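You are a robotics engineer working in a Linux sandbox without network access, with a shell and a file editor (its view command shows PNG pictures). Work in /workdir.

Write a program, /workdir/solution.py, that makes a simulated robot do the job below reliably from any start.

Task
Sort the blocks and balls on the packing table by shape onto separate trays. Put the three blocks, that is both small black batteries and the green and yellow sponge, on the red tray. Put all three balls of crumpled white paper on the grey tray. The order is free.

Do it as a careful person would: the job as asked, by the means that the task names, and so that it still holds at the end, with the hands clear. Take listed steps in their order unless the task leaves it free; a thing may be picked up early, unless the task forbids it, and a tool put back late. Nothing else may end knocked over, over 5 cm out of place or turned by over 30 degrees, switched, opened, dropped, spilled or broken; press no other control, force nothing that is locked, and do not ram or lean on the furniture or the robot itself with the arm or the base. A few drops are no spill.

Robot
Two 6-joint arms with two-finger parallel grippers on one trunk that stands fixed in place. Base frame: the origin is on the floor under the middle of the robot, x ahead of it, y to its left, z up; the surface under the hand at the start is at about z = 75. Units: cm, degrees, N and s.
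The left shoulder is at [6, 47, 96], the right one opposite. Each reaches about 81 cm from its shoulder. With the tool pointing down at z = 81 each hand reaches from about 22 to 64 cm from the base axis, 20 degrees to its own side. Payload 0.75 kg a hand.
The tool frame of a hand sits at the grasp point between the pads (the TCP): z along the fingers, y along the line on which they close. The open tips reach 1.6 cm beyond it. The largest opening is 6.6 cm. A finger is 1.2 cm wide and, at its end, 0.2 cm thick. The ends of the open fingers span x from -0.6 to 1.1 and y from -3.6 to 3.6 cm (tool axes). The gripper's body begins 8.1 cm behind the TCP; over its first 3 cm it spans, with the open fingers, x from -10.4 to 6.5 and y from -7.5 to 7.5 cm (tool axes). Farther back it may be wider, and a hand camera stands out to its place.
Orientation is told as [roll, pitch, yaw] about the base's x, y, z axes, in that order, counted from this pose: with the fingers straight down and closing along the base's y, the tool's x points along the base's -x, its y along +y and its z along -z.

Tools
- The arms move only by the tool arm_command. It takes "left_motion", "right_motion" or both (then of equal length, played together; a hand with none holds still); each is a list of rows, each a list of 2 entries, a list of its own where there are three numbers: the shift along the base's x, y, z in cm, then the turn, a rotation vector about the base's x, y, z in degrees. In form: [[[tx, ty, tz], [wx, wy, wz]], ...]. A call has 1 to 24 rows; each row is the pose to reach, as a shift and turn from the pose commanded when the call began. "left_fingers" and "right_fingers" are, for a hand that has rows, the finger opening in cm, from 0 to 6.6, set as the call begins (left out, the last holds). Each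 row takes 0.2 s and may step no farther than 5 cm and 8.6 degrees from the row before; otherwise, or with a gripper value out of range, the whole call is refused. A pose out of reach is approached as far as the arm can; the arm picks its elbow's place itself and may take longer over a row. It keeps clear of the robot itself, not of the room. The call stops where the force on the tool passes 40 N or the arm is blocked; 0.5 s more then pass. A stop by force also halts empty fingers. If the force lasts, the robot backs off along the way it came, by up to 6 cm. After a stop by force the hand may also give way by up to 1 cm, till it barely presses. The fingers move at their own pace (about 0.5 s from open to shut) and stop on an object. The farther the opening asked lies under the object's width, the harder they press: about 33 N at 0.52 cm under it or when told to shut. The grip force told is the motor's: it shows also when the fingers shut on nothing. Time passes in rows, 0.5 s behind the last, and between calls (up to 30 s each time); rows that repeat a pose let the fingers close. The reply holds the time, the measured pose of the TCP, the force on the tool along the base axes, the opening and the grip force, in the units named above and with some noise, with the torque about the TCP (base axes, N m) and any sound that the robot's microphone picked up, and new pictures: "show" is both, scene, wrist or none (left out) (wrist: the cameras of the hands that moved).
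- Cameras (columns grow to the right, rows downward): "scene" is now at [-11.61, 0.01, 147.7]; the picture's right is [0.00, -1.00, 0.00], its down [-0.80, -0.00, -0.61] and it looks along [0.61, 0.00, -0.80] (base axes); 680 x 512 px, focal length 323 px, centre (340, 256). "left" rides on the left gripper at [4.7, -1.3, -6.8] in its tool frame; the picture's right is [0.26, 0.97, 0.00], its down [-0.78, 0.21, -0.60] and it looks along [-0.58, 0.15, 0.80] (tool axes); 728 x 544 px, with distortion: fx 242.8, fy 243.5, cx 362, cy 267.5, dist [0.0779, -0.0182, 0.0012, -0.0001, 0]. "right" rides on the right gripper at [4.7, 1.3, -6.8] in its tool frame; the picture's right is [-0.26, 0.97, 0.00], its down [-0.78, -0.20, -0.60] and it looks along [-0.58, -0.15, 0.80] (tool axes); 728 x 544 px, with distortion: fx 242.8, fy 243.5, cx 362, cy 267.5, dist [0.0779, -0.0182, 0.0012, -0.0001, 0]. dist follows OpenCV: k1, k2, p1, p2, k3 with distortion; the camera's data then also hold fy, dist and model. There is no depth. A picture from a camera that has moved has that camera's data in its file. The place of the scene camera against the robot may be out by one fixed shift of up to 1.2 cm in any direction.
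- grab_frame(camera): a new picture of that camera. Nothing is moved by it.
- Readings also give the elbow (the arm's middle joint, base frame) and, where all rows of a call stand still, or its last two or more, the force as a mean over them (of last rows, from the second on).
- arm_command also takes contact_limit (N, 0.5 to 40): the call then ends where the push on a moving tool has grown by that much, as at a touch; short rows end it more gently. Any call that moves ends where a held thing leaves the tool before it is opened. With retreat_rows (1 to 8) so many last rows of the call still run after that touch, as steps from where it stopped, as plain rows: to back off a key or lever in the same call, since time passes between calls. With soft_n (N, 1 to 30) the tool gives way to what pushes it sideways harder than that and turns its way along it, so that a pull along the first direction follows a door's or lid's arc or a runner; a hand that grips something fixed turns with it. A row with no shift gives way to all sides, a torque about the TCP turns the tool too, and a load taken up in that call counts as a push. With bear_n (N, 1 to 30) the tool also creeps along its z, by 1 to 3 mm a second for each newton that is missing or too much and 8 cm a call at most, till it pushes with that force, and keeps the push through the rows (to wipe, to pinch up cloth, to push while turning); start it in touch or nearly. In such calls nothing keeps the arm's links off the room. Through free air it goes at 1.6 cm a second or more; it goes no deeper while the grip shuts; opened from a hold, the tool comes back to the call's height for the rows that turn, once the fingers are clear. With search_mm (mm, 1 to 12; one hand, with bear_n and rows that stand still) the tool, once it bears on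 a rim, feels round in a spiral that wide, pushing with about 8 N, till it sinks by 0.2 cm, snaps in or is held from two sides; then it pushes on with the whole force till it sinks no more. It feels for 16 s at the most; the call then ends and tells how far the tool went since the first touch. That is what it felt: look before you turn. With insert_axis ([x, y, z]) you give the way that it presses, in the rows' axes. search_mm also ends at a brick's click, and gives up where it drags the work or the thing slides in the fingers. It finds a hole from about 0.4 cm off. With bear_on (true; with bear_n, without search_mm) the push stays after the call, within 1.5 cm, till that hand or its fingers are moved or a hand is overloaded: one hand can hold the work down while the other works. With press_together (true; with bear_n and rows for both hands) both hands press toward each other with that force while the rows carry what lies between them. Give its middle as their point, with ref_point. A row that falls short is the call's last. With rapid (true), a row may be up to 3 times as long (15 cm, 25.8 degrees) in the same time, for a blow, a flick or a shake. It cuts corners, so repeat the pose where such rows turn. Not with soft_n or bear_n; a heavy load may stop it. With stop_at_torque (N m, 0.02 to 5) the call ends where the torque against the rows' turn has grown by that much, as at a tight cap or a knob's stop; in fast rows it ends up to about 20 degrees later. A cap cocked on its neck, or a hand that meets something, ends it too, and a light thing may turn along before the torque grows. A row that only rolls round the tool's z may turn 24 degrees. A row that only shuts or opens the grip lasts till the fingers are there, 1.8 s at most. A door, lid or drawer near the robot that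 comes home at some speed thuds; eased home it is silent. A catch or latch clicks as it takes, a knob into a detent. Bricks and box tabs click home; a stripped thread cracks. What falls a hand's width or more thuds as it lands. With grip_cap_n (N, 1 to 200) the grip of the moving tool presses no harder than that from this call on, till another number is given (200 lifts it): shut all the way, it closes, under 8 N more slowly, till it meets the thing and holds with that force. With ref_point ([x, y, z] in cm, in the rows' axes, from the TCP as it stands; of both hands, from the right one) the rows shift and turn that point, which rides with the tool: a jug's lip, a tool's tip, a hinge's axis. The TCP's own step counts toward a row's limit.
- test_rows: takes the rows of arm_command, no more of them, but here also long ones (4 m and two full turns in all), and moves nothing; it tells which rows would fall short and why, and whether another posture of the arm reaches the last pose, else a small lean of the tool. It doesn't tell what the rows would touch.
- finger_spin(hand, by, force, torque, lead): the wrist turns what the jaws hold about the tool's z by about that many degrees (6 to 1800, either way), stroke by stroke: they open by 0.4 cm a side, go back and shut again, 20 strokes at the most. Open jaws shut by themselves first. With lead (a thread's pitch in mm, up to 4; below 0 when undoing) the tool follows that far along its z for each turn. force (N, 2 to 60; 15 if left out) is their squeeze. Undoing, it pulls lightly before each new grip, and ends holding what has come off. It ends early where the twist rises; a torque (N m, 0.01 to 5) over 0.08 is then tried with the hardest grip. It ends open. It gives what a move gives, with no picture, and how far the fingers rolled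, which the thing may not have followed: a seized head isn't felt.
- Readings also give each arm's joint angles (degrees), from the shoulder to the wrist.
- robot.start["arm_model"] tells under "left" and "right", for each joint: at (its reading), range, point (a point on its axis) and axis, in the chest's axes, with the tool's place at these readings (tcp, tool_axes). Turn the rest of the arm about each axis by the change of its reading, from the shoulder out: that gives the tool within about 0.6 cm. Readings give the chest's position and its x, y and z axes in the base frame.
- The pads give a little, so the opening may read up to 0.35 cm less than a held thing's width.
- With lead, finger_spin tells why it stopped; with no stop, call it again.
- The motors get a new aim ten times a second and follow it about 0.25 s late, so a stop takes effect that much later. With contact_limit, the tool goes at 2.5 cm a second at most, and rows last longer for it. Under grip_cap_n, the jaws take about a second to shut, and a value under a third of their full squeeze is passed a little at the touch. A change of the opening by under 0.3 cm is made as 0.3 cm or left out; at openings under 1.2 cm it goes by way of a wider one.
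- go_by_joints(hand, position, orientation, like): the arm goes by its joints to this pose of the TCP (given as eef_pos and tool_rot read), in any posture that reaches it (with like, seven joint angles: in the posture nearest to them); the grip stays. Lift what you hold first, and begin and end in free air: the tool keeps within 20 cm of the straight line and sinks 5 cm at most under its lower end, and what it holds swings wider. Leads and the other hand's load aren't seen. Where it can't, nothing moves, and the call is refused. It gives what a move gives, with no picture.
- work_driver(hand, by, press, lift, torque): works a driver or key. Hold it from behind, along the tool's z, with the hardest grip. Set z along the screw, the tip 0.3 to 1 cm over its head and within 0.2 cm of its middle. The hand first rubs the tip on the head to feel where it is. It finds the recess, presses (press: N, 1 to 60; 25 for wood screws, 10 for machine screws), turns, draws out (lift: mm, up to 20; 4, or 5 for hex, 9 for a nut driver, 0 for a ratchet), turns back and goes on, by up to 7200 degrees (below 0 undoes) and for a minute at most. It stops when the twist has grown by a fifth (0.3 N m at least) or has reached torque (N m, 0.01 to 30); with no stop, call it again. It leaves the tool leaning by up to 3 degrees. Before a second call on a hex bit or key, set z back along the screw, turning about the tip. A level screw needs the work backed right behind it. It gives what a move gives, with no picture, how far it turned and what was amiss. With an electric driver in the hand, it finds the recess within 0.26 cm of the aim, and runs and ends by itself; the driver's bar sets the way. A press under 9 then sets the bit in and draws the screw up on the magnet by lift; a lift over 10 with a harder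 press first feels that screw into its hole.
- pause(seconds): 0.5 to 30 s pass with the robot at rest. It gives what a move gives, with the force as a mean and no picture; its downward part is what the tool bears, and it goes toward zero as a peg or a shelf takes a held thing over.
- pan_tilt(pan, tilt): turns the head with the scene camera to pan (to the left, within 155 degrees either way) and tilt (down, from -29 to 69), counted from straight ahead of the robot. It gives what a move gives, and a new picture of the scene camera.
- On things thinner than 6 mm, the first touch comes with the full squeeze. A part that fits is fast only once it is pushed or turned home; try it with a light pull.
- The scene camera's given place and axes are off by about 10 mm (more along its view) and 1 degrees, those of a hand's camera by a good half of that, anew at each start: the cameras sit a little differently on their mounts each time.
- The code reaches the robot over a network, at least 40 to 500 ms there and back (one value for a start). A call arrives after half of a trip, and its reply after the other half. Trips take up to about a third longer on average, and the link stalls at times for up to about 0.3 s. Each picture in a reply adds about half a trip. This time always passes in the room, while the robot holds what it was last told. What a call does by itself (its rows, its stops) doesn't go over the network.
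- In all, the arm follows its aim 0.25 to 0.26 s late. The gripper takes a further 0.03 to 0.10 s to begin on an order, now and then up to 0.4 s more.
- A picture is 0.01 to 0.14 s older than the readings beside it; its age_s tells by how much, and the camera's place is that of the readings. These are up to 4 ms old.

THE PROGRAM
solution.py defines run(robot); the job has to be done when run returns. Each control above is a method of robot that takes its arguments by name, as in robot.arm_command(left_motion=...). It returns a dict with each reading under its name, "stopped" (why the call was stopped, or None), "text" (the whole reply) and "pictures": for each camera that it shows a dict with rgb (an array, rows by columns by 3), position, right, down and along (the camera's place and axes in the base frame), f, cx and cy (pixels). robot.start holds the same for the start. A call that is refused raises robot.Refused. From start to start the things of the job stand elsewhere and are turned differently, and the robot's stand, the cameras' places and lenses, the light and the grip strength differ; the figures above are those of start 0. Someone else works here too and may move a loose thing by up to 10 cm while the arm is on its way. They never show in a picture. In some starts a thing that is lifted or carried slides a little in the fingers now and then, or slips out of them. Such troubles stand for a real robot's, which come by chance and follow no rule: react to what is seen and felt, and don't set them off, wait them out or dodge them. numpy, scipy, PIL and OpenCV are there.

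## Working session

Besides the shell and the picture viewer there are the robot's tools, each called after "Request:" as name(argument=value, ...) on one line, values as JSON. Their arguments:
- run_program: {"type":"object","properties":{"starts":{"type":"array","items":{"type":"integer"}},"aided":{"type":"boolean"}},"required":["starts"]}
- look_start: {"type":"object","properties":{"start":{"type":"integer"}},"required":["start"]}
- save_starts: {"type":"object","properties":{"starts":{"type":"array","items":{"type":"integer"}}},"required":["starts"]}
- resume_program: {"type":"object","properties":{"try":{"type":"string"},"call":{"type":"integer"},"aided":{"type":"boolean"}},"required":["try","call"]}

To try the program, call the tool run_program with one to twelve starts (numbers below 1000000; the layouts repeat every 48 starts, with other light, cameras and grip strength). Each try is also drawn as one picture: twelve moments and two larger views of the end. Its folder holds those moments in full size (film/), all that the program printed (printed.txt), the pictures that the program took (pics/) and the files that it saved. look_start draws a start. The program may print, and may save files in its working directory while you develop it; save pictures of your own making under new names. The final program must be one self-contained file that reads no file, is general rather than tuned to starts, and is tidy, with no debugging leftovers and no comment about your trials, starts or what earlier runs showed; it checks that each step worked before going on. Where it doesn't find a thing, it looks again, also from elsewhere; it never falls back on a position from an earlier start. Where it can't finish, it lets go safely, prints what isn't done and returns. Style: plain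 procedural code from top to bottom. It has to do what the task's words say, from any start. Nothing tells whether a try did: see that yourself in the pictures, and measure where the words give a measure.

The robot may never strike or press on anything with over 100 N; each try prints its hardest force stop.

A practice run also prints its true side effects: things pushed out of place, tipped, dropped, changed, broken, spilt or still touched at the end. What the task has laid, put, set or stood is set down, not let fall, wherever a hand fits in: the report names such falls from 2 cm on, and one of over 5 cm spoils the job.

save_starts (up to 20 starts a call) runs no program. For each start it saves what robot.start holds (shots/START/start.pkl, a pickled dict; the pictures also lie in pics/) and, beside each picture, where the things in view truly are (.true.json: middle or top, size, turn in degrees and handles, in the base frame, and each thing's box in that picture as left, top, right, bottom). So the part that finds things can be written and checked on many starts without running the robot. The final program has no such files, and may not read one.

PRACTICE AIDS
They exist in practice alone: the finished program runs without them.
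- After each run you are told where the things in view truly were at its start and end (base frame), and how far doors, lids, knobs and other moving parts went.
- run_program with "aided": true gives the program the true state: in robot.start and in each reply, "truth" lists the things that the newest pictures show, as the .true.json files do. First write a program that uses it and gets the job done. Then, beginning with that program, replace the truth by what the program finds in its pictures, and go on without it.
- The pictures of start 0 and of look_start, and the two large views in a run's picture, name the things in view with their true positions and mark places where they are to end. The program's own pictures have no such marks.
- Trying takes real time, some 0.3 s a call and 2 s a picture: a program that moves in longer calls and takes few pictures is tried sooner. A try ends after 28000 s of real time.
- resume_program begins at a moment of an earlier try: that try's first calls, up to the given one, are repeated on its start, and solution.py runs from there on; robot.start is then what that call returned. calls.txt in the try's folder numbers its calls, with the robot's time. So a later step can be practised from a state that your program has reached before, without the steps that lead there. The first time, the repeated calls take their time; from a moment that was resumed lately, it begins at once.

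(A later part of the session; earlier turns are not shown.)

```bash
cd /workdir && cp old12/solution.py solution.py; for s in 1073 1075 1061 1067; do echo "=== $s"; grep -B1 '^WATCH' runs/084_start$s/trace.txt | grep -v '^--' | sed -E "s/\{'(left|right)_fingers': ([0-9.]+)\}/f\2/; s/, /,/g; s/ +$//" | paste - - | cut -c1-230 | tail -22; done
```

```text
=== 1073
  #160 r 9 [11.2,22.4,1.0]  -> [38.9,-19.44,86.47] [29.0,9.0,0.0] F [-13.0,-10.0,-1.0] w 4.94 4.6	WATCH [39.0,-19.0,86.1] top 88.2 corners z [85.3,85.4,87.0,86.9]
  #161 r 10 [18.7,0.4,-1.2]  -> [57.49,-18.51,84.84] [29.0,8.0,0.0] F [-26.0,-13.0,-1.0] w 4.94 5.4	WATCH [57.7,-18.2,84.5] top 86.5 corners z [83.6,83.7,85.4,85.3]
  #162 r 3 [0.1,-0.5,-1.0]  -> [58.0,-18.82,84.33] [29.0,8.0,0.0] F [-0.0,-0.0,5.0] w 4.94 4.7	WATCH [58.2,-18.5,84.0] top 86.0 corners z [83.1,83.2,84.8,84.8]
  #163 r 3 [-0.4,-0.2,-1.0]  -> [57.58,-19.17,83.04] [29.0,8.0,-0.0] F [10.0,6.0,4.0] w 4.94 4.4	WATCH [57.8,-18.8,82.7] top 84.6 corners z [81.8,81.8,83.6,83.5]
  #164 r 3 [0.0,0.2,-1.0]  -> [57.67,-18.99,82.4] [29.0,8.0,-0.0] F [6.0,2.0,6.0] w 4.94 4.5	WATCH [57.9,-18.6,82.1] top 84.0 corners z [81.2,81.2,82.9,82.8]
  #165 r 3 [-0.1,-0.0,-1.0]  -> [57.55,-19.06,81.44] [29.0,8.0,-0.0] F [6.0,5.0,5.0] w 4.94 5.0	WATCH [57.8,-18.7,81.1] top 83.1 corners z [80.2,80.3,82.0,81.9]
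  #166 r 3 [0.0,0.1,-1.0]  -> [57.56,-19.01,80.36] [29.0,8.0,-0.0] F [4.0,1.0,5.0] w 4.94 5.3	WATCH [57.8,-18.6,80.0] top 82.0 corners z [79.1,79.2,80.9,80.8]
  #167 r 3 [0.0,0.0,-1.0]  -> [57.39,-19.01,79.2] [29.0,8.0,0.0] F [-5.0,-2.0,5.0] w 4.94 5.6	WATCH [57.6,-18.6,78.9] top 80.8 corners z [77.9,78.0,79.8,79.7]
  #168 r 3 [0.2,0.0,-1.0]  -> [57.5,-18.96,78.02] [29.0,8.0,0.0] F [-14.0,-7.0,5.0] w 4.94 5.6	WATCH [57.7,-18.6,77.7] top 79.6 corners z [76.8,76.8,78.6,78.5]
  #169 r 1 [0.0,0.0,0.8]  -> [57.38,-19.02,77.99] [29.0,7.0,0.0] F [-6.0,-4.0,-0.0] w 4.94 4.8	WATCH [57.6,-18.7,77.6] top 79.6 corners z [76.7,76.8,78.6,78.5]
  #170 r 1 [0.0,0.0,0.8]  -> [57.16,-19.17,77.93] [29.0,7.0,0.0] F [3.0,0.0,-4.0] w 4.94 5.1	WATCH [57.4,-18.8,77.6] top 79.5 corners z [76.6,76.6,78.6,78.5]
  #171 r 1 [0.0,0.0,0.8]  -> [56.86,-19.3,77.93] [29.0,6.0,0.0] F [-2.0,-2.0,-7.0] w 4.94 5.1	WATCH [57.1,-18.9,77.6] top 79.4 corners z [76.5,76.6,78.7,78.6]
  #172 r 1 [0.0,0.0,0.8]  -> [56.77,-19.35,78.18] [29.0,5.0,0.0] F [-4.0,-1.0,-9.0] w 4.94 4.7	WATCH [57.0,-19.0,77.8] top 79.6 corners z [76.7,76.8,78.9,78.9]
  #173 r 1 [0.0,0.0,0.8]  -> [56.81,-19.32,79.07] [29.0,5.0,0.0] F [-4.0,-2.0,-9.0] w 4.94 4.6	WATCH [57.0,-19.0,78.7] top 80.5 corners z [77.6,77.6,79.8,79.8]
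  #174 r 3 [0.0,0.0,0.0] f6.6 -> [56.96,-19.36,79.25] [29.0,5.0,-0.0] F [5.0,3.0,-8.0] w 6.6 0.1	WATCH [57.3,-18.9,77.0] top 78.6 corners z [77.1,75.7,75.7,78.3]
  #175 r 1 [0.0,0.0,0.8]  -> [56.87,-19.39,79.82] [29.0,5.0,-0.0] F [-4.0,-2.0,-9.0] w 6.6 0.1	WATCH [57.3,-18.9,77.0] top 78.6 corners z [77.1,75.7,75.7,78.3]
  #176 r 1 [0.0,0.0,0.8]  -> [56.94,-19.34,80.71] [29.0,5.0,-0.0] F [-3.0,-2.0,-9.0] w 6.6 0.1	WATCH [57.3,-18.9,77.0] top 78.6 corners z [77.1,75.7,75.7,78.3]
  #177 r 3 [0.0,0.0,0.0] f5.8 -> [57.03,-19.24,81.03] [29.0,6.0,0.0] F [8.0,4.0,-7.0] w 5.78 0.2	WATCH [57.3,-18.9,77.0] top 78.6 corners z [77.1,75.7,75.7,78.3]
  #178 r 3 [0.0,0.0,0.0] f6.6 -> [57.06,-19.26,81.13] [29.0,5.0,0.0] F [1.0,-1.0,-7.0] w 6.58 0.1	WATCH [57.3,-18.9,77.0] top 78.6 corners z [77.1,75.7,75.7,78.3]
  #179 r 3 [0.0,0.0,0.0] f6.6 -> [57.07,-19.22,81.17] [29.0,6.0,0.0] F [2.0,1.0,-8.0] w 6.58 0.0	WATCH [57.3,-18.9,77.0] top 78.6 corners z [77.1,75.7,75.7,78.3]
  #180 r 5 [0.0,0.0,4.8]  -> [57.2,-19.13,85.45] [29.0,5.0,0.0] F [-3.0,-1.0,-10.0] w 6.58 0.1	WATCH [57.3,-18.9,77.0] top 78.6 corners z [77.1,75.7,75.7,78.3]
=== 1075
  #220 r 9 [17.8,0.1,-1.5]  -> [57.83,-9.18,85.07] [21.0,24.0,0.0] F [-23.0,-18.0,-0.0] w 4.68 4.9	WATCH [60.1,-7.8,85.1] top 87.6 corners z [84.8,84.9,85.4,85.3]
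  #221 r 3 [0.1,-0.4,-1.0]  -> [58.08,-9.26,84.27] [21.0,24.0,0.0] F [-6.0,-4.0,4.0] w 4.68 5.2	WATCH [60.4,-7.9,84.3] top 86.8 corners z [83.9,84.0,84.6,84.5]
  #222 r 3 [-0.1,-0.3,-1.0]  -> [58.24,-9.38,83.79] [21.0,24.0,-0.0] F [5.0,5.0,6.0] w 4.68 4.9	WATCH [60.6,-8.0,83.8] top 86.4 corners z [83.6,83.6,84.1,84.0]
  #223 r 3 [-0.3,-0.2,-1.0]  -> [57.86,-9.68,82.38] [21.0,24.0,-0.0] F [8.0,7.0,5.0] w 4.68 4.5	WATCH [60.1,-8.3,82.4] top 84.9 corners z [82.1,82.2,82.7,82.6]
  #224 r 3 [0.1,0.1,-1.0]  -> [57.84,-9.77,81.4] [21.0,24.0,-0.0] F [-9.0,-7.0,4.0] w 4.68 4.7	WATCH [60.1,-8.4,81.4] top 83.9 corners z [81.1,81.1,81.7,81.7]
  #225 r 3 [0.1,0.2,-1.0]  -> [57.83,-9.71,79.95] [21.0,23.0,-0.0] F [-21.0,-16.0,5.0] w 4.68 4.7	WATCH [60.1,-8.3,80.0] top 82.4 corners z [79.6,79.6,80.3,80.2]
  #226 r 3 [0.1,0.2,-1.0]  -> [58.16,-9.42,79.11] [21.0,24.0,0.0] F [-16.0,-13.0,5.0] w 4.68 5.1	WATCH [60.5,-8.0,79.2] top 81.7 corners z [78.8,78.9,79.4,79.4]
  #227 r 3 [-0.2,-0.1,-1.0]  -> [58.24,-9.38,78.54] [21.0,25.0,0.0] F [4.0,2.0,4.0] w 4.68 4.8	WATCH [60.6,-8.0,78.6] top 81.2 corners z [78.4,78.5,78.9,78.8]
  #228 r 2 [-0.3,-0.2,-0.6]  -> [57.96,-9.53,77.84] [22.0,24.0,-0.0] F [-6.0,-6.0,4.0] w 4.68 5.4	WATCH [60.3,-8.1,77.9] top 80.4 corners z [77.6,77.6,78.2,78.1]
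  #229 r 1 [0.0,0.0,0.8]  -> [57.72,-9.75,77.67] [21.0,23.0,-0.0] F [-8.0,-7.0,2.0] w 4.68 5.0	WATCH [60.0,-8.3,77.7] top 80.1 corners z [77.3,77.4,78.1,78.0]
  #230 r 1 [0.0,0.0,0.8]  -> [57.54,-9.89,77.61] [21.0,22.0,-1.0] F [-1.0,-1.0,-4.0] w 4.68 4.3	WATCH [59.9,-8.5,77.6] top 80.0 corners z [77.2,77.2,78.0,77.9]
  #231 r 1 [0.0,0.0,0.8]  -> [57.36,-10.01,77.55] [21.0,22.0,-1.0] F [11.0,8.0,-7.0] w 4.68 5.0	WATCH [59.7,-8.6,77.6] top 79.9 corners z [77.1,77.0,78.0,77.9]
  #232 r 1 [0.0,0.0,0.8]  -> [57.11,-10.17,77.77] [21.0,21.0,-1.0] F [1.0,1.0,-9.0] w 4.68 4.5	WATCH [59.4,-8.8,77.7] top 80.0 corners z [77.2,77.1,78.2,78.2]
  #233 r 1 [0.0,0.0,0.8]  -> [57.16,-10.13,78.62] [21.0,21.0,-1.0] F [4.0,3.0,-9.0] w 4.68 4.8	WATCH [59.5,-8.7,78.5] top 80.8 corners z [78.0,78.0,79.0,79.0]
  #234 r 1 [0.0,0.0,0.4]  -> [57.09,-10.17,78.77] [21.0,21.0,-1.0] F [-2.0,-1.0,-9.0] w 4.68 4.6	WATCH [59.4,-8.8,78.7] top 80.9 corners z [78.1,78.1,79.1,79.2]
  #235 r 3 [0.0,0.0,0.0] f6.6 -> [57.12,-10.2,78.81] [21.0,21.0,-1.0] F [-1.0,-1.0,-0.0] w 6.57 0.1	WATCH [59.6,-8.7,77.0] top 78.6 corners z [78.3,75.7,78.3,78.3]
  #236 r 1 [0.0,0.0,0.8]  -> [57.17,-10.16,79.54] [21.0,21.0,-1.0] F [-3.0,-4.0,-9.0] w 6.57 0.1	WATCH [59.6,-8.7,77.0] top 78.6 corners z [78.3,75.7,75.7,77.1]
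  #237 r 1 [0.0,0.0,0.8]  -> [57.2,-10.08,80.46] [21.0,21.0,-1.0] F [-3.0,-3.0,-9.0] w 6.57 0.1	WATCH [59.6,-8.7,77.0] top 78.6 corners z [78.3,75.7,75.7,75.7]
  #238 r 3 [0.0,0.0,0.0] f5.8 -> [57.27,-9.96,80.88] [21.0,21.0,-1.0] F [5.0,4.0,-7.0] w 5.7 0.1	WATCH [59.6,-8.7,77.0] top 78.6 corners z [78.3,75.7,75.7,75.7]
  #239 r 3 [0.0,0.0,0.0] f6.6 -> [57.31,-9.99,80.91] [21.0,21.0,-1.0] F [3.0,0.0,-1.0] w 6.6 0.1	WATCH [59.6,-8.7,77.0] top 78.6 corners z [78.3,75.7,75.7,75.7]
  #240 r 3 [0.0,0.0,0.0] f6.6 -> [57.31,-9.99,80.91] [21.0,21.0,-1.0] F [2.0,2.0,-1.0] w 6.6 0.1	WATCH [59.6,-8.7,77.0] top 78.6 corners z [78.3,75.7,75.7,75.7]
  #241 r 6 [0.0,0.0,5.1]  -> [57.34,-9.79,85.54] [21.0,21.0,-1.0] F [-2.0,-1.0,-9.0] w 6.6 0.1	WATCH [59.6,-8.7,77.0] top 78.6 corners z [78.3,75.7,75.7,75.7]
=== 1061
  #252 r 10 [6.4,23.5,0.0]  -> [42.71,-7.97,86.69] [28.0,34.0,1.0] F [-8.0,-10.0,3.0] w 4.6 4.8	WATCH [45.0,-6.0,86.6] top 89.1 corners z [86.3,86.3,86.8,86.8]
  #253 r 10 [19.2,0.3,-1.4]  -> [61.97,-7.01,84.87] [28.0,34.0,1.0] F [-21.0,-14.0,2.0] w 4.6 5.1	WATCH [64.4,-5.2,84.7] top 87.2 corners z [84.5,84.4,84.9,84.9]
  #254 r 3 [-0.0,-0.6,-1.0]  -> [61.7,-7.73,82.58] [29.0,33.0,0.0] F [14.0,11.0,-1.0] w 4.6 4.7	WATCH [64.1,-5.9,82.4] top 84.8 corners z [82.1,81.9,82.6,82.7]
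  #255 r 3 [0.2,0.1,-1.0]  -> [62.16,-7.76,82.54] [28.0,35.0,-0.0] F [10.0,6.0,2.0] w 4.6 4.8	WATCH [64.6,-5.9,82.4] top 85.0 corners z [82.3,82.1,82.5,82.6]
  #256 r 3 [-0.2,0.1,-1.0]  -> [61.95,-7.61,82.2] [28.0,35.0,-0.0] F [-2.0,-2.0,4.0] w 4.6 5.0	WATCH [64.4,-5.7,82.1] top 84.7 corners z [81.9,81.8,82.2,82.3]
  #257 r 3 [-0.0,-0.0,-1.0]  -> [61.85,-7.64,80.81] [28.0,34.0,-0.0] F [-21.0,-15.0,3.0] w 4.6 4.3	WATCH [64.2,-5.8,80.6] top 83.2 corners z [80.4,80.2,80.8,80.9]
  #258 r 3 [0.1,-0.0,-1.0]  -> [61.96,-7.54,80.26] [28.0,34.0,0.0] F [3.0,2.0,5.0] w 4.6 5.4	WATCH [64.4,-5.7,80.1] top 82.7 corners z [80.0,79.8,80.2,80.4]
  #259 r 3 [-0.0,-0.1,-1.0]  -> [61.83,-7.64,79.1] [29.0,34.0,-0.0] F [-9.0,-5.0,5.0] w 4.6 5.1	WATCH [64.2,-5.7,78.9] top 81.4 corners z [78.7,78.5,79.1,79.2]
  #260 r 3 [0.1,-0.0,-1.0]  -> [61.82,-7.68,78.0] [28.0,34.0,0.0] F [-15.0,-11.0,6.0] w 4.6 4.9	WATCH [64.2,-5.8,77.8] top 80.3 corners z [77.6,77.5,78.0,78.1]
  #261 r 1 [0.0,0.0,0.8]  -> [61.77,-7.74,77.87] [28.0,34.0,0.0] F [8.0,6.0,-2.0] w 4.6 5.0	WATCH [64.2,-5.8,77.8] top 80.2 corners z [77.5,77.4,77.9,78.0]
  #262 r 1 [0.0,0.0,0.8]  -> [61.59,-7.92,77.71] [28.0,33.0,0.0] F [-1.0,0.0,-3.0] w 4.6 4.4	WATCH [64.0,-6.0,77.6] top 80.0 corners z [77.3,77.1,77.8,77.9]
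  #263 r 1 [0.0,0.0,0.8]  -> [61.46,-8.05,77.79] [28.0,32.0,-0.0] F [8.0,7.0,-6.0] w 4.6 5.2	WATCH [63.9,-6.2,77.6] top 80.0 corners z [77.2,77.1,77.8,77.9]
  #264 r 1 [0.0,0.0,0.8]  -> [61.41,-8.18,78.05] [28.0,32.0,-0.0] F [3.0,3.0,-8.0] w 4.6 4.8	WATCH [63.8,-6.3,77.8] top 80.2 corners z [77.4,77.2,78.1,78.2]
  #265 r 1 [0.0,0.0,0.8]  -> [61.39,-8.2,78.79] [28.0,32.0,-0.0] F [-0.0,-0.0,-8.0] w 4.6 4.8	WATCH [63.8,-6.4,78.5] top 80.9 corners z [78.1,78.0,78.8,79.0]
  #266 r 1 [0.0,0.0,0.4]  -> [61.44,-8.17,79.29] [28.0,32.0,-0.0] F [7.0,5.0,-9.0] w 4.6 4.6	WATCH [63.9,-6.3,79.0] top 81.4 corners z [78.7,78.5,79.3,79.5]
  #267 r 3 [0.0,0.0,0.0] f6.6 -> [61.5,-8.08,79.69] [28.0,32.0,-0.0] F [-3.0,-2.0,-5.0] w 6.59 0.0	WATCH [64.1,-6.2,77.0] top 78.6 corners z [75.7,75.7,77.1,78.3]
  #268 r 1 [0.0,0.0,0.8]  -> [61.44,-8.16,79.91] [28.0,31.0,-0.0] F [1.0,1.0,-8.0] w 6.59 0.2	WATCH [64.1,-6.2,77.0] top 78.6 corners z [75.7,75.7,77.1,78.3]
  #269 r 1 [0.0,0.0,0.7]  -> [61.45,-8.13,80.62] [28.0,31.0,-0.0] F [-0.0,0.0,-8.0] w 6.59 0.0	WATCH [64.1,-6.2,77.0] top 78.6 corners z [75.7,75.7,77.1,78.3]
  #270 r 3 [0.0,0.0,0.0] f5.8 -> [61.54,-8.1,80.96] [28.0,32.0,-1.0] F [12.0,8.0,-6.0] w 5.69 0.1	WATCH [64.1,-6.2,77.0] top 78.6 corners z [75.7,75.7,77.1,78.3]
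  #271 r 3 [0.0,0.0,0.0] f6.6 -> [61.56,-8.06,81.08] [28.0,32.0,-0.0] F [18.0,12.0,-6.0] w 6.59 0.1	WATCH [64.1,-6.2,77.0] top 78.6 corners z [75.7,75.7,77.1,78.3]
  #272 r 3 [0.0,0.0,0.0] f6.6 -> [61.57,-8.05,81.13] [28.0,32.0,-0.0] F [16.0,12.0,-6.0] w 6.59 0.1	WATCH [64.1,-6.2,77.0] top 78.6 corners z [75.7,75.7,77.1,78.3]
  #273 r 5 [0.0,0.0,4.9]  -> [61.71,-7.97,85.59] [28.0,32.0,-0.0] F [-1.0,-1.0,-7.0] w 6.59 0.1	WATCH [64.1,-6.2,77.0] top 78.6 corners z [75.7,75.7,77.1,78.3]
=== 1067
  #145 r 10 [3.8,28.7,0.0]  -> [39.8,-14.38,86.61] [30.0,15.0,-1.0] F [-7.0,-10.0,0.0] w 4.05 5.1	WATCH [42.8,-12.9,85.7] top 87.6 corners z [84.7,84.7,84.3,86.8]
  #146 r 9 [16.5,0.5,-1.3]  -> [56.17,-13.5,84.73] [30.0,14.0,-0.0] F [-19.0,-12.0,0.0] w 4.05 5.1	WATCH [59.1,-12.0,83.8] top 85.7 corners z [82.8,82.9,82.5,84.9]
  #147 r 3 [0.1,-0.4,-1.0]  -> [56.4,-13.72,84.1] [30.0,14.0,-0.0] F [3.0,2.0,6.0] w 4.05 4.6	WATCH [59.3,-12.2,83.3] top 85.1 corners z [82.2,82.3,81.9,84.3]
  #148 r 3 [-0.1,-0.2,-1.0]  -> [56.21,-14.08,83.03] [30.0,14.0,0.0] F [5.0,4.0,4.0] w 4.05 4.8	WATCH [59.2,-12.6,82.1] top 84.0 corners z [81.1,81.2,80.8,83.2]
  #149 r 3 [0.1,0.2,-1.0]  -> [56.24,-14.11,81.95] [30.0,14.0,-0.0] F [-12.0,-8.0,3.0] w 4.05 5.2	WATCH [59.2,-12.6,81.1] top 82.9 corners z [80.0,80.1,79.7,82.1]
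  #150 r 3 [0.1,0.2,-1.0]  -> [56.56,-13.88,81.32] [30.0,15.0,0.0] F [2.0,2.0,5.0] w 4.05 4.6	WATCH [59.5,-12.4,80.5] top 82.4 corners z [79.4,79.6,79.1,81.5]
  #151 r 3 [-0.2,-0.0,-1.0]  -> [56.33,-14.05,80.08] [30.0,14.0,0.0] F [-3.0,-2.0,3.0] w 4.05 5.3	WATCH [59.3,-12.5,79.2] top 81.0 corners z [78.1,78.2,77.8,80.2]
  #152 r 3 [-0.0,0.1,-1.0]  -> [56.4,-13.93,79.36] [30.0,14.0,0.0] F [3.0,2.0,4.0] w 4.05 5.2	WATCH [59.4,-12.4,78.5] top 80.3 corners z [77.4,77.5,77.1,79.5]
  #153 r 3 [-0.1,0.0,-1.0]  -> [56.35,-13.93,78.34] [30.0,14.0,0.0] F [4.0,3.0,5.0] w 4.05 5.3	WATCH [59.3,-12.4,77.5] top 79.3 corners z [76.4,76.5,76.1,78.5]
  #154 r 1 [0.0,0.0,0.8]  -> [56.15,-14.03,78.21] [30.0,14.0,0.0] F [-1.0,-1.0,-0.0] w 4.05 5.0	WATCH [59.2,-12.5,77.4] top 79.2 corners z [76.3,76.4,75.9,78.4]
  #155 r 1 [0.0,0.0,0.8]  -> [55.86,-14.16,78.13] [30.0,13.0,-0.0] F [0.0,-1.0,-4.0] w 4.05 5.2	WATCH [58.8,-12.6,77.3] top 79.1 corners z [76.1,76.2,75.9,78.3]
  #156 r 1 [0.0,0.0,0.8]  -> [55.59,-14.24,78.13] [30.0,12.0,-0.0] F [10.0,6.0,-6.0] w 4.05 5.0	WATCH [58.6,-12.7,77.2] top 79.0 corners z [76.0,76.1,75.9,78.3]
  #157 r 1 [0.0,0.0,0.8]  -> [55.45,-14.35,78.48] [30.0,11.0,-0.0] F [0.0,-1.0,-8.0] w 4.05 4.1	WATCH [58.4,-12.8,77.5] top 79.1 corners z [76.2,76.3,76.3,76.2]
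  #158 r 1 [0.0,0.0,0.8]  -> [55.49,-14.28,79.21] [30.0,11.0,-0.0] F [-0.0,-1.0,-8.0] w 4.05 5.6	WATCH [58.4,-12.8,78.2] top 79.9 corners z [76.9,77.0,77.0,76.9]
  #159 r 3 [0.0,0.0,0.0] f6.6 -> [55.58,-14.25,79.37] [30.0,12.0,-0.0] F [4.0,3.0,-7.0] w 6.55 0.1	WATCH [58.3,-12.7,77.0] top 78.6 corners z [78.3,77.1,78.3,78.3]
  #160 r 1 [0.0,0.0,0.8]  -> [55.57,-14.22,80.02] [30.0,12.0,-0.0] F [-0.0,0.0,-7.0] w 6.55 0.0	WATCH [58.3,-12.7,77.0] top 78.6 corners z [75.7,78.3,77.1,78.3]
  #161 r 1 [0.0,0.0,0.8]  -> [55.54,-14.23,80.8] [30.0,12.0,-0.0] F [-0.0,-0.0,-8.0] w 6.55 0.1	WATCH [58.3,-12.7,77.0] top 78.6 corners z [75.7,78.3,77.1,78.3]
  #162 r 3 [0.0,0.0,0.0] f5.8 -> [55.58,-14.2,80.97] [30.0,12.0,-0.0] F [6.0,5.0,-6.0] w 5.96 0.1	WATCH [58.3,-12.7,77.0] top 78.6 corners z [75.7,78.3,77.1,78.3]
  #163 r 3 [0.0,0.0,0.0] f6.6 -> [55.58,-14.17,81.09] [30.0,12.0,-0.0] F [-2.0,-0.0,-7.0] w 6.55 0.0	WATCH [58.3,-12.7,77.0] top 78.6 corners z [75.7,75.7,77.1,78.3]
  #164 r 3 [0.0,0.0,0.0] f6.6 -> [55.6,-14.13,81.15] [30.0,12.0,0.0] F [0.0,1.0,-6.0] w 6.55 0.1	WATCH [58.3,-12.7,77.0] top 78.6 corners z [75.7,75.7,77.1,78.3]
  #165 r 5 [0.0,0.0,4.8]  -> [55.88,-13.9,85.77] [30.0,11.0,0.0] F [0.0,-0.0,-8.0] w 6.55 0.1	WATCH [58.3,-12.7,77.0] top 78.6 corners z [75.7,75.7,77.1,78.3]
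```

```bash
cd /workdir && grep -l "leave_sponge\|creep_up" dev/*.py old*/solution.py runs/*/solution.py | sed 's/_start.*//' | uniq | tr '\n' ' '; echo; for f in $(grep -l "def sort_things\|def run" dev/[a-z][0-9]*.py); do echo "$f $(wc -l < $f) $(grep -c sponge $f) $(date -r $f +%H:%M)"; done
```

```text
dev/sol.py dev/sol_prev.py dev/x11.py dev/x9.py old10/solution.py old11/solution.py old12/solution.py old9/solution.py runs/019 runs/020 runs/021 runs/022 runs/023 runs/024 runs/025 runs/026 runs/027 runs/028 runs/029 runs/030 runs/031 runs/032 runs/033 runs/034 runs/035 runs/036 runs/037 runs/038 runs/039 runs/040 runs/041 runs/042 runs/043 runs/044 runs/045 runs/046 runs/047 runs/048 runs/049 runs/050 runs/051 runs/052 runs/053 runs/054 runs/055 runs/056 runs/057 runs/058 runs/059 runs/060 runs/061 runs/062 runs/063 runs/064 runs/065 runs/066 runs/067 runs/068 runs/069 runs/070 runs/071 runs/073 runs/074 runs/080 runs/081 runs/082 runs/083 runs/084 
dev/x10.py 18 0 20:09
dev/x12.py 7 0 21:00
dev/x13.py 13 0 21:14
dev/x14.py 13 0 21:21
dev/x15.py 19 0 21:23
dev/x16.py 20 0 21:27
dev/x18.py 11 0 21:45
dev/x4.py 30 3 11:27
dev/x5.py 13 0 13:34
dev/x7.py 16 0 16:05
dev/x9.py 24 1 19:52
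dev/z2.py 59 0 23:10
```

```bash
cd /workdir && cat dev/x9.py; echo ----; cat dev/x11.py; echo ---; cat dev/x4.py; echo; for r in 038 042 044 047 053 071; do f=$(ls -d runs/${r}_* | head -1); echo "## $f"; awk '/^def leave_sponge/,/^def set_down/' $f/solution.py | head -24 | md5sum; done; awk '/^def leave_sponge/,/^def set_down/' $(ls -d runs/019_* | head -1)/solution.py
```

```text
def run(robot):
    job = {"robot": robot, "reply": robot.start, "grips": {"left": False, "right": True}}
    hand = "right"
    def show(tag, pic=True):
        r = job["reply"]; t = ""
        if pic:
            t = [(x.get("centre"), x.get("top_z"), np.round(x.get("corners"), 1).tolist()) for x in robot.grab_frame(camera="scene").get("truth", []) + robot.grab_frame(camera=hand).get("truth", []) if x["name"] == "sponge"][:1]
            t = t and t[0][:2]
        print(tag, np.round(r[hand + "_eef_pos"], 2).tolist(), np.round(turn_of(job, hand)).tolist(), "F", np.round(r[hand + "_wrist_force"]).tolist(), "w", r[hand + "_width"], t)
    def creep_up(height):
        for _ in range(10):
            climb = height - position(job, hand)[2]
            if climb < 0.35:
                break
            command(job, hand, [[[0, 0, min(climb, 0.8)], [0, 0, 0]]]); show("creep", False)
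    show("rest")
    rest = position(job, hand)[2]
    creep_up(rest + 1.15); show("up")
    set_fingers(job, hand, OPEN); show("open")
    creep_up(rest + 2.6); show("up2")
    open_wide(job, hand); show("wide")
    let_go(job, hand); show("gone")
----


_COUNT=[0]
def plan(view):
    s=[t for t in view['todo']+view['done'] if t['kind']=='sponge']
    if not s: return None
    thing=s[0]; thing['tried']=[]; thing['relayed']=0; boxes=obstacles(view,thing); rng=np.random.default_rng(int(1000*abs(thing['at']).sum()))
    if not tray_under(thing['at'],view['trays']):
        red=view['trays']['red']
        fake=[{**KINDS['battery'],'kind':'battery','at':red['at']+[-11.5,y],'yaw':rng.uniform(0,180)} for y in (-5,5)]
        ways=[w for w in transfers(thing,(END_GRIP,-END_GRIP),{**view,'done':fake}) if not w['via']]
        if ways:
            w=ways[rng.integers(min(len(ways),8))]
            _say('PLAN',f"{_th(thing)} {w['hand']} o{w['offset']} grip {_r(w['grip'],0)} put {_r(w['put'][0])} {_r(w['put'][1],0)}"); return w
    for n in range(400):
        hand=str(rng.choice(list(HANDS))) if n>100 else 'right'; offset=END_GRIP
        costs,turns=grip_options(hand,offset,thing,boxes); i=rng.integers(5,21)
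        if costs[i]>(2.5 if n<200 else 8)+(LEANS[i]/22)**2: continue
        xy,turn,cost=put_options(hand,offset,'sponge',grid(30,43,-36,-10,2.).reshape(-1,2),np.arange(-180,180,15),boxes,3.5)
        tw=np.abs(wrap(turn[:,0]-bearing(hand,xy)))
        ok=np.nonzero((cost-(tw/22)**2<3)&(tw<50))[0]
        if not len(ok): continue
        j=rng.choice(ok); t=turn[j].copy(); t[1]=max(LEANS[i]+rng.uniform(-4,8),0)
        if not strain(hand,at_height(short_of(xy[j],t[0],offset),CARRY_HEIGHT),t)<1: continue
        w={"thing":thing,"hand":hand,"offset":offset,"cost":costs[i],"floor":0.0,"via":(hand,offset),"grip":turns[i],"put":(xy[j],t)}
        _say('PLAN',f"{_th(thing)} {hand} o{offset} grip {_r(w['grip'],0)} put {_r(w['put'][0])} {_r(w['put'][1],0)}"); return w
ROUNDS=8
def _sp(job,hand):
    t=[t for t in job['robot'].grab_frame(camera=hand).get('truth',[]) if t['name']=='sponge']
    return [round(float(position(job,hand)[2]),2)]+(t and [t[0]['centre'][2],t[0]['top_z']] or [None,None])
def leave_sponge(job, hand):
    def creep_up(height):
        for _ in range(10):
            climb = height - position(job, hand)[2]
            if climb < 0.35:
                break
            command(job, hand, [[[0, 0, min(climb, 0.8)], [0, 0, 0]]])
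    rest = position(job, hand)[2]; out=[_sp(job,hand)]
    creep_up(rest + _FIRST); out.append(_sp(job,hand))
    set_fingers(job, hand, OPEN)
    creep_up(rest + _SECOND); out.append(_sp(job,hand))
    open_wide(job, hand)
    creep_up(rest + _SECOND + 1.5); out.append(_sp(job,hand))
    _say('RELEASE',round(float(position(job,hand)[0]),1),_r(turn_of(job,hand),0),out)
_FIRST,_SECOND=0.7,2.2
---

def _sp(job):
    job['robot'].grab_frame(camera=_H[0]); t=[t for t in _LOG[-1][2].get('truth',[]) if t['name']=='sponge']
    return t and (t[0]['centre'],t[0]['top_z'])
_H=['right']
def sort_things(job):
    for hand in HANDS: park(job, hand)
    job["reply"] = job["robot"].pan_tilt(pan=0, tilt=54)
    view=survey(job); thing=[t for t in view['todo'] if t['kind']=='sponge'][0]
    hand='right'
    for opening,depth,force in CASES:
        costs,turns=grip_options(hand,0,thing,obstacles(view,thing)); i=costs.argmin()
        way={"thing":thing,"hand":hand,"offset":0,"grip":turns[i],"put":(thing['at'],turns[i])}
        found=home_in(job,view,way)
        if not found: print('lost'); park(job,hand); view=survey(job); thing=[t for t in view['todo'] if 'sponge' in t['kind']][0]; continue
        seen,turn=found; thing.update(at=seen['at'],yaw=seen['yaw']); seen['top']=78.2
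        set_fingers(job,hand,opening)
        goal=grip_point(seen['at'],turn,0); goal[2]=78.2+1.6-depth
        for _ in range(14):
            left=position(job,hand)[2]-goal[2]
            if left<0.1 or job['reply'][hand+'_wrist_force'][2]>30: break
            move(job,hand,goal+max(left-0.8,0)*UP,turn,0.5)
        z=position(job,hand)[2]; F=job['reply'][hand+'_wrist_force'][2]
        set_fingers(job,hand,0.0,7,grip_cap_n=force); w0=job['reply'][hand+'_width']; a=_sp(job); rest=position(job,hand)
        command(job,hand,[[[0,0,i*1.0],[0,0,0]] for i in range(1,9)]); b=_sp(job); w1=job['reply'][hand+'_width']; z1=position(job,hand)[2]
        command(job,hand,[[[0,y,0],[0,0,0]] for y in (3,6,3,0,-3,-6,-3,0)]); c=_sp(job)
        print(f"open {opening} depth {depth} F{force}: top {seen['top']:.1f} z {z:.1f} Fz {F:.0f} w {w0} {a[1] if a else ''} | z {z1:.1f} w {w1} {b} | w {job['reply'][hand+'_width']} {c}")
        sink(job,hand,rest+0.5*UP,turn); set_fingers(job,hand,OPEN); rise(job,hand,CARRY_HEIGHT,1.5)
    return ['test']
CASES=[(4.6,1.5,15),(4.6,2.0,15),(3.4,2.0,15),(5.6,1.6,10),(5.6,2.1,10),(4.6,2.4,8)]

## runs/038_start242
5b7bd21d270d3beda496385e3e70ca74  -
## runs/042_start155
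5b7bd21d270d3beda496385e3e70ca74  -
## runs/044_start242
5b7bd21d270d3beda496385e3e70ca74  -
## runs/047_start1004
6be22233eedf60d3d17eb676e72d2d0d  -
## runs/053_start1012
181b5012820c609784ce99e9e4ed25f3  -
## runs/071_start110
6be22233eedf60d3d17eb676e72d2d0d  -
def leave_sponge(job, hand):
    """The hand slips sideways as it starts to rise, which would jam the sponge between the open fingers.
    So they open only once it has started. A jam shows when they shut again above the sponge."""
    rest, turn = position(job, hand), turn_of(job, hand)
    for _ in range(3):
        low = position(job, hand)[2]
        for _ in range(8):
            if position(job, hand)[2] > low + 0.15:
                break
            command(job, hand, [[[0, 0, 0.7], [0, 0, 0]]])
        set_fingers(job, hand, OPEN)
        rise(job, hand, rest[2] + 3.6, 1.0)
        set_fingers(job, hand, 0.0, 6)
        if not holds(job, hand):
            return
        sink(job, hand, rest, turn)


def set_down(job, view, way, gripped):
```

```bash
cd /workdir && for f in $(grep -l '^RELEASE' runs/*/trace.txt); do d=$(dirname $f); echo "## $d $(grep -h '^_FIRST' $d/solution.py)"; grep '^RELEASE' $f | sed 's/, /,/g' | cut -c9-150; done | head -120
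```

```text
## runs/053_start1012 _FIRST,_SECOND=0.7,2.2
59.7 [30.0,35.0,-1.0] [[78.04,77.3,79.2],[78.55,77.7,79.7],[80.1,77.0,78.6],[81.58,77.0,78.6]]
## runs/053_start1019 _FIRST,_SECOND=0.7,2.2
57.0 [45.0,16.0,0.0] [[78.18,77.6,79.7],[78.84,78.2,80.2],[80.25,77.4,79.4],[81.81,77.0,78.6]]
## runs/053_start1022 _FIRST,_SECOND=0.7,2.2
53.0 [38.0,3.0,0.0] [[78.83,77.1,78.9],[79.18,77.4,79.3],[80.86,77.0,78.6],[82.4,77.0,78.6]]
39.2 [-30.0,21.0,-2.0] [[77.72,77.0,79.0],[78.36,77.6,79.7],[79.87,76.6,78.2],[81.38,76.6,78.2]]
55.7 [38.0,10.0,0.0] [[78.55,77.3,79.0],[78.91,77.7,79.4],[80.59,77.4,79.3],[82.26,77.0,78.6]]
## runs/053_start1023 _FIRST,_SECOND=0.7,2.2
63.6 [23.0,27.0,-1.0] [[78.73,77.3,79.4],[79.23,77.5,79.5],[80.77,77.0,78.6],[82.21,77.0,78.6]]
## runs/053_start1027 _FIRST,_SECOND=0.7,2.2
54.4 [35.0,13.0,-0.0] [[77.6,77.4,79.3],[78.3,78.0,79.7],[79.7,77.0,78.6],[81.2,77.0,78.6]]
## runs/053_start1033 _FIRST,_SECOND=0.7,2.2
60.6 [29.0,33.0,-1.0] [[79.5,78.5,81.0],[80.12,79.1,81.3],[81.68,77.0,78.6],[83.12,77.0,78.6]]
```

```bash
cd /workdir && for s in 1075 1073; do python3 - <<E
import re
rows=[l.split() for l in open('runs/083_start$s/calls.txt')]
out=[];p=0
for r in rows:
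    t=float(r[1]); out.append(f"{r[0]}:{'G' if 'grab' in r[3] else ''}{t-p:.1f}"); p=t
print(' '.join(out[100:]))
E
done
```

```text
101:1.2 102:1.1 103:1.7 104:1.7 105:1.7 106:1.2 107:1.2 108:1.7 109:1.4 110:2.2 111:1.1 112:0.8 113:1.8 114:2.0 115:G0.1 116:9.2 117:0.9 118:0.8 119:G0.1 120:2.9 121:G0.1 122:2.5 123:1.2 124:1.2 125:1.2 126:0.8 127:2.8 128:1.7 129:1.0 130:4.0 131:1.9 132:1.2 133:1.2 134:1.2 135:1.2 136:1.2 137:1.1 138:1.3 139:1.2 140:0.8 141:1.8 142:2.4 143:1.2 144:0.9 145:1.6 146:2.4 147:G0.1 148:5.0 149:1.2 150:0.7 151:G0.1 152:2.4 153:G0.1 154:1.8 155:2.0 156:1.4 157:1.1 158:1.2 159:1.2 160:1.2 161:1.2 162:1.0 163:G0.0 164:1.3 165:0.7 166:G0.1 167:1.2 168:G0.0 169:1.2 170:0.8 171:G0.1 172:1.2 173:0.9 174:G0.1 175:1.2 176:G0.1 177:1.2 178:G0.1 179:1.1 180:G0.1 181:1.2 182:G0.2 183:1.4 184:G0.1 185:3.8 186:1.8 187:0.8 188:2.0 189:2.6 190:1.1 191:1.2 192:1.2 193:1.2 194:1.2 195:1.2 196:1.1 197:0.8 198:0.8 199:0.8 200:0.8 201:0.8 202:0.8 203:1.8 204:0.9 205:0.7 206:2.1 207:1.8 208:1.2 209:1.6 210:1.0 211:1.9 212:2.6 213:G0.1 214:5.3 215:1.2 216:G0.1 217:1.9 218:0.8 219:G0.1 220:1.5 221:1.1 222:1.2 223:1.0 224:2.8 225:1.8 226:2.8 227:1.8 228:1.2 229:1.1 230:1.2 231:1.2 232:1.2 233:1.2 234:1.2 235:1.2 236:1.1 237:0.8 238:1.8 239:2.2 240:1.4 241:1.0 242:1.4 243:2.7 244:G0.1
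101:3.2 102:1.9 103:1.1 104:2.7 105:2.9 106:1.2 107:1.3 108:1.3 109:1.3 110:1.3 111:1.3 112:1.4 113:1.0 114:1.5 115:2.5 116:1.5 117:1.1 118:2.0 119:2.5 120:G0.2 121:7.4 122:1.3 123:0.9 124:G0.2 125:2.5 126:G0.2 127:1.7 128:1.4 129:1.3 130:1.3 131:1.3 132:3.1 133:1.9 134:0.9 135:1.7 136:2.1 137:1.3 138:1.3 139:1.4 140:1.2 141:1.4 142:1.2 143:1.3 144:1.1 145:2.0 146:2.5 147:1.3 148:1.1 149:1.6 150:2.6 151:G0.2 152:4.5 153:1.3 154:0.9 155:G0.2 156:2.2 157:G0.2 158:2.1 159:1.3 160:1.3 161:1.1 162:2.9 163:2.1 164:2.5 165:2.7 166:1.3 167:1.3 168:1.3 169:1.3 170:1.3 171:1.3 172:1.3 173:1.1 174:0.9 175:0.9 176:0.9 177:1.0 178:0.9 179:0.9 180:1.4 181:1.0 182:0.9 183:2.2 184:1.5 185:1.3 186:1.7 187:1.1 188:1.9 189:2.2 190:G0.1 191:3.8 192:1.3 193:G0.2 194:2.7 195:G0.2 196:1.2 197:1.4 198:1.3 199:1.2 200:1.1 201:2.3 202:1.9 203:1.1 204:1.9 205:1.8 206:1.3 207:1.3 208:1.3 209:1.3 210:1.3 211:1.3 212:1.3 213:1.4 214:1.5 215:2.3 216:1.3 217:1.1 218:2.5 219:2.2 220:G0.1
```

```bash
cd /workdir && cp old12/solution.py solution.py && cat dev/x9.py >> solution.py
```

```text
(no output)
```

Request:
resume_program(try="083_start1075", call=196, aided=true)

```text
start 1075: the program ran to its end; ended at 311 s after 25 calls; force stops 0; side effects: sponge was let fall 3 cm into its place; picture: runs/085_start1075/film.png
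truly, at the start (base frame, cm): printer battery middle [23.7, -3.3, 76.5], turned -132.0 degrees; red tray top [61.3, -8.6, 75.3], turned 94.0 degrees; printer battery middle [24.1, 10.6, 76.5], turned 14.0 degrees; sponge middle [32.2, -21.2, 76.6]; crumpled wrapper middle [28.4, 23.2, 77.0], turned 9.0 degrees; grey tray top [58.0, 16.5, 75.4], turned -90.0 degrees; paper ball middle [33.2, 3.4, 77.2], turned 102.0 degrees; paper ball middle [38.2, 19.0, 77.2], turned 165.0 degrees; green pass sticker middle [50.0, 30.1, 75.1], turned -90.0 degrees; grey tray middle [58.0, 16.5, 76.5], turned -90.0 degrees; green pass sticker middle [55.0, 30.5, 75.1], turned -80.0 degrees; sticker sheet middle [55.0, 30.5, 75.0], turned -86.0 degrees; green pass sticker middle [60.0, 30.8, 75.1], turned -70.0 degrees; mailer box left flap middle [60.7, -20.4, 80.8], turned to 180.1 degrees (shut 0.0, open 180.0); parcel scale tare button middle [48.7, 44.1, 76.9], slid to -0.0 (shut 0.0, open 0.2); red tray middle [61.3, -8.6, 77.5], turned 94.0 degrees
truly, at the end (base frame, cm): printer battery middle [50.7, -11.2, 76.9], turned 109.0 degrees; red tray top [61.3, -8.6, 75.3], turned 94.0 degrees; printer battery middle [24.1, 10.6, 76.5], turned 14.0 degrees; sponge middle [59.9, -5.9, 77.0]; crumpled wrapper middle [52.8, 13.0, 77.4], turned -1.0 degrees; grey tray top [58.0, 16.5, 75.4], turned -90.0 degrees; paper ball middle [59.3, 19.9, 77.7], turned 99.0 degrees; paper ball middle [51.3, 20.4, 77.7], turned 133.0 degrees; red tray middle [61.3, -8.6, 77.5], turned 94.0 degrees; mailer box left flap middle [60.7, -20.4, 80.8], turned to 180.1 degrees (shut 0.0, open 180.0); long wrapped lamp middle [60.6, -27.3, 77.4], turned -89.0 degrees; grey tray middle [58.0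, 16.5, 76.5], turned -90.0 degrees; short wrapped lamp middle [59.3, -32.3, 77.4], turned -88.0 degrees; mailer box middle [61.0, -34.2, 78.0], turned -88.0 degrees; long wrapped lamp middle [61.1, -36.5, 77.4], turned -88.0 degrees; parcel scale tare button middle [48.7, 44.1, 76.9], slid to -0.0 (shut 0.0, open 0.2)
truly, parts that move: mailer box left flap turns from 0 (shut) to 180 (open) degrees: 180.1 at the start, 180.1 to 180.1 on the way, 180.1 at the end; parcel scale tare button slides from 0 (shut) to 2 (open) mm: -0 at the start, -0 to -0 on the way, -0 at the end; mailer box right flap turns from 0 (shut) to 180 (open) degrees: 152 at the start, 152 to 152 on the way, 152 at the end; mailer box lid turns from 0 (shut) to 180 (open) degrees: 180.4 at the start, 180.4 to 180.4 on the way, 180.4 at the end
rest [58.31, -7.43, 78.7] [36.0, 27.0, 0.0] F [5.0, 5.0, 5.0] w 4.53 ([60.4, -5.4, 78.8], 81.6)
creep [58.12, -7.57, 78.43] [36.0, 27.0, 0.0] F [-3.0, -1.0, 0.0] w 4.53 
creep [57.93, -7.69, 78.29] [36.0, 26.0, 0.0] F [7.0, 7.0, -3.0] w 4.53 
creep [57.68, -7.91, 78.15] [36.0, 25.0, 0.0] F [-3.0, -2.0, -5.0] w 4.53 
creep [57.46, -8.06, 78.16] [36.0, 24.0, 0.0] F [1.0, 0.0, -10.0] w 4.53 
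creep [57.44, -8.07, 78.93] [36.0, 24.0, 0.0] F [-2.0, -1.0, -8.0] w 4.53 
creep [57.49, -8.04, 79.8] [36.0, 24.0, -0.0] F [1.0, 2.0, -8.0] w 4.53 
up [57.49, -8.04, 79.8] [36.0, 24.0, -0.0] F [1.0, 2.0, -8.0] w 4.53 ([59.6, -6.0, 79.8], 82.4)
open [57.52, -8.08, 79.85] [36.0, 24.0, -0.0] F [6.0, 4.0, -0.0] w 6.6 ([59.9, -5.9, 77.0], 78.6)
creep [57.63, -7.95, 80.45] [36.0, 24.0, -0.0] F [-3.0, -2.0, -10.0] w 6.6 
creep [57.6, -7.94, 81.39] [36.0, 24.0, 0.0] F [-2.0, -2.0, -9.0] w 6.6 
up2 [57.6, -7.94, 81.39] [36.0, 24.0, 0.0] F [-2.0, -2.0, -9.0] w 6.6 ([59.9, -5.9, 77.0], 78.6)
wide [57.72, -7.9, 81.83] [36.0, 24.0, -0.0] F [8.0, 5.0, 0.0] w 6.6 ([59.9, -5.9, 77.0], 78.6)
gone [57.89, -7.72, 85.4] [36.0, 24.0, -0.0] F [-2.0, -2.0, -10.0] w 6.6 ([59.9, -5.9, 77.0], 78.6)
```

Request:
resume_program(try="083_start1073", call=173, aided=true)

```text
start 1073: the program ran to its end; ended at 314 s after 25 calls; force stops 0; side effects: sponge was let fall 2 cm into its place; picture: runs/086_start1073/film.png
truly, at the start (base frame, cm): printer battery middle [22.9, -19.6, 76.5], turned 142.0 degrees; red tray top [60.0, -15.0, 75.3], turned -90.0 degrees; printer battery middle [37.9, -0.3, 76.5], turned -94.0 degrees; sponge middle [25.5, -41.1, 76.6]; crumpled wrapper middle [31.2, 9.6, 77.0], turned 63.0 degrees; grey tray top [58.0, 6.5, 75.4], turned -90.0 degrees; paper ball middle [29.1, -2.5, 77.2], turned -102.0 degrees; paper ball middle [27.9, 21.3, 77.2], turned 52.0 degrees; green pass sticker middle [50.0, 20.1, 75.1], turned -90.0 degrees; grey tray middle [58.0, 6.5, 76.5], turned -90.0 degrees; mailer box left flap middle [60.7, -30.4, 80.8], turned to 180.1 degrees (shut 0.0, open 180.0); green pass sticker middle [55.0, 20.5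, 75.1], turned -80.0 degrees; sticker sheet middle [55.0, 20.5, 75.0], turned -86.0 degrees; long wrapped lamp middle [60.6, -37.3, 77.4], turned -89.0 degrees; green pass sticker middle [60.0, 20.8, 75.1], turned -70.0 degrees; short wrapped lamp middle [59.3, -42.3, 77.4], turned -88.0 degrees
truly, at the end (base frame, cm): printer battery middle [22.9, -19.6, 76.5], turned 142.0 degrees; red tray top [60.0, -15.0, 75.3], turned -90.0 degrees; printer battery middle [49.6, -11.1, 76.9], turned -95.0 degrees; sponge middle [58.1, -18.1, 77.0]; crumpled wrapper middle [59.8, 9.9, 77.4], turned 129.0 degrees; grey tray top [58.0, 6.5, 75.4], turned -90.0 degrees; paper ball middle [53.0, 2.7, 77.7], turned -96.0 degrees; paper ball middle [51.4, 10.5, 77.7], turned 37.0 degrees; red tray middle [60.0, -15.0, 77.5], turned -90.0 degrees; mailer box left flap middle [60.7, -30.4, 80.8], turned to 180.1 degrees (shut 0.0, open 180.0); long wrapped lamp middle [60.6, -37.3, 77.4], turned -89.0 degrees; short wrapped lamp middle [59.3, -42.3, 77.4], turned -88.0 degrees; grey tray middle [58.0, 6.5, 76.5], turned -90.0 degrees; mailer box middle [60.9, -44.2, 78.0], turned -88.0 degrees; long wrapped lamp middle [61.1, -46.5, 77.4], turned -88.0 degrees; mailer box lid middle [78.9, -43.5, 81.1], turned to 180.4 degrees (shut 0.0, open 180.0)
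truly, parts that move: mailer box left flap turns from 0 (shut) to 180 (open) degrees: 180.1 at the start, 180.1 to 180.1 on the way, 180.1 at the end; parcel scale tare button slides from 0 (shut) to 2 (open) mm: -0 at the start, -0 to -0 on the way, -0 at the end; mailer box right flap turns from 0 (shut) to 180 (open) degrees: 152 at the start, 152 to 152 on the way, 152 at the end; mailer box lid turns from 0 (shut) to 180 (open) degrees: 180.4 at the start, 180.4 to 180.4 on the way, 180.4 at the end
rest [58.46, -17.96, 78.09] [29.0, 12.0, 0.0] F [4.0, 3.0, 5.0] w 4.85 ([58.8, -17.6, 77.8], 80.2)
creep [58.31, -18.11, 77.91] [29.0, 12.0, 0.0] F [-0.0, 1.0, -0.0] w 4.85 
creep [58.01, -18.28, 77.85] [29.0, 11.0, 0.0] F [2.0, 1.0, -3.0] w 4.85 
creep [57.74, -18.4, 77.81] [29.0, 10.0, 0.0] F [1.0, 3.0, -7.0] w 4.85 
creep [57.52, -18.54, 77.97] [29.0, 9.0, 0.0] F [-4.0, -2.0, -10.0] w 4.85 
creep [57.55, -18.53, 78.76] [29.0, 9.0, 0.0] F [-3.0, -1.0, -10.0] w 4.85 
creep [57.56, -18.54, 79.25] [29.0, 9.0, 0.0] F [-2.0, -1.0, -9.0] w 4.85 
up [57.56, -18.54, 79.25] [29.0, 9.0, 0.0] F [-2.0, -1.0, -9.0] w 4.85 ([57.9, -18.2, 79.1], 81.2)
open [57.6, -18.55, 79.42] [29.0, 9.0, 0.0] F [-0.0, 0.0, -8.0] w 6.6 ([58.1, -18.1, 77.0], 78.6)
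creep [57.61, -18.55, 79.95] [29.0, 9.0, 0.0] F [-4.0, -2.0, -10.0] w 6.6 
creep [57.65, -18.51, 80.73] [29.0, 9.0, 0.0] F [-3.0, -1.0, -10.0] w 6.6 
up2 [57.65, -18.51, 80.73] [29.0, 9.0, 0.0] F [-3.0, -1.0, -10.0] w 6.6 ([58.1, -18.1, 77.0], 78.6)
wide [57.8, -18.54, 81.17] [29.0, 9.0, 0.0] F [-6.0, -4.0, -7.0] w 6.6 ([58.1, -18.1, 77.0], 78.6)
gone [58.0, -18.39, 85.44] [29.0, 9.0, 0.0] F [-2.0, -2.0, -9.0] w 6.6 ([58.1, -18.1, 77.0], 78.6)
```

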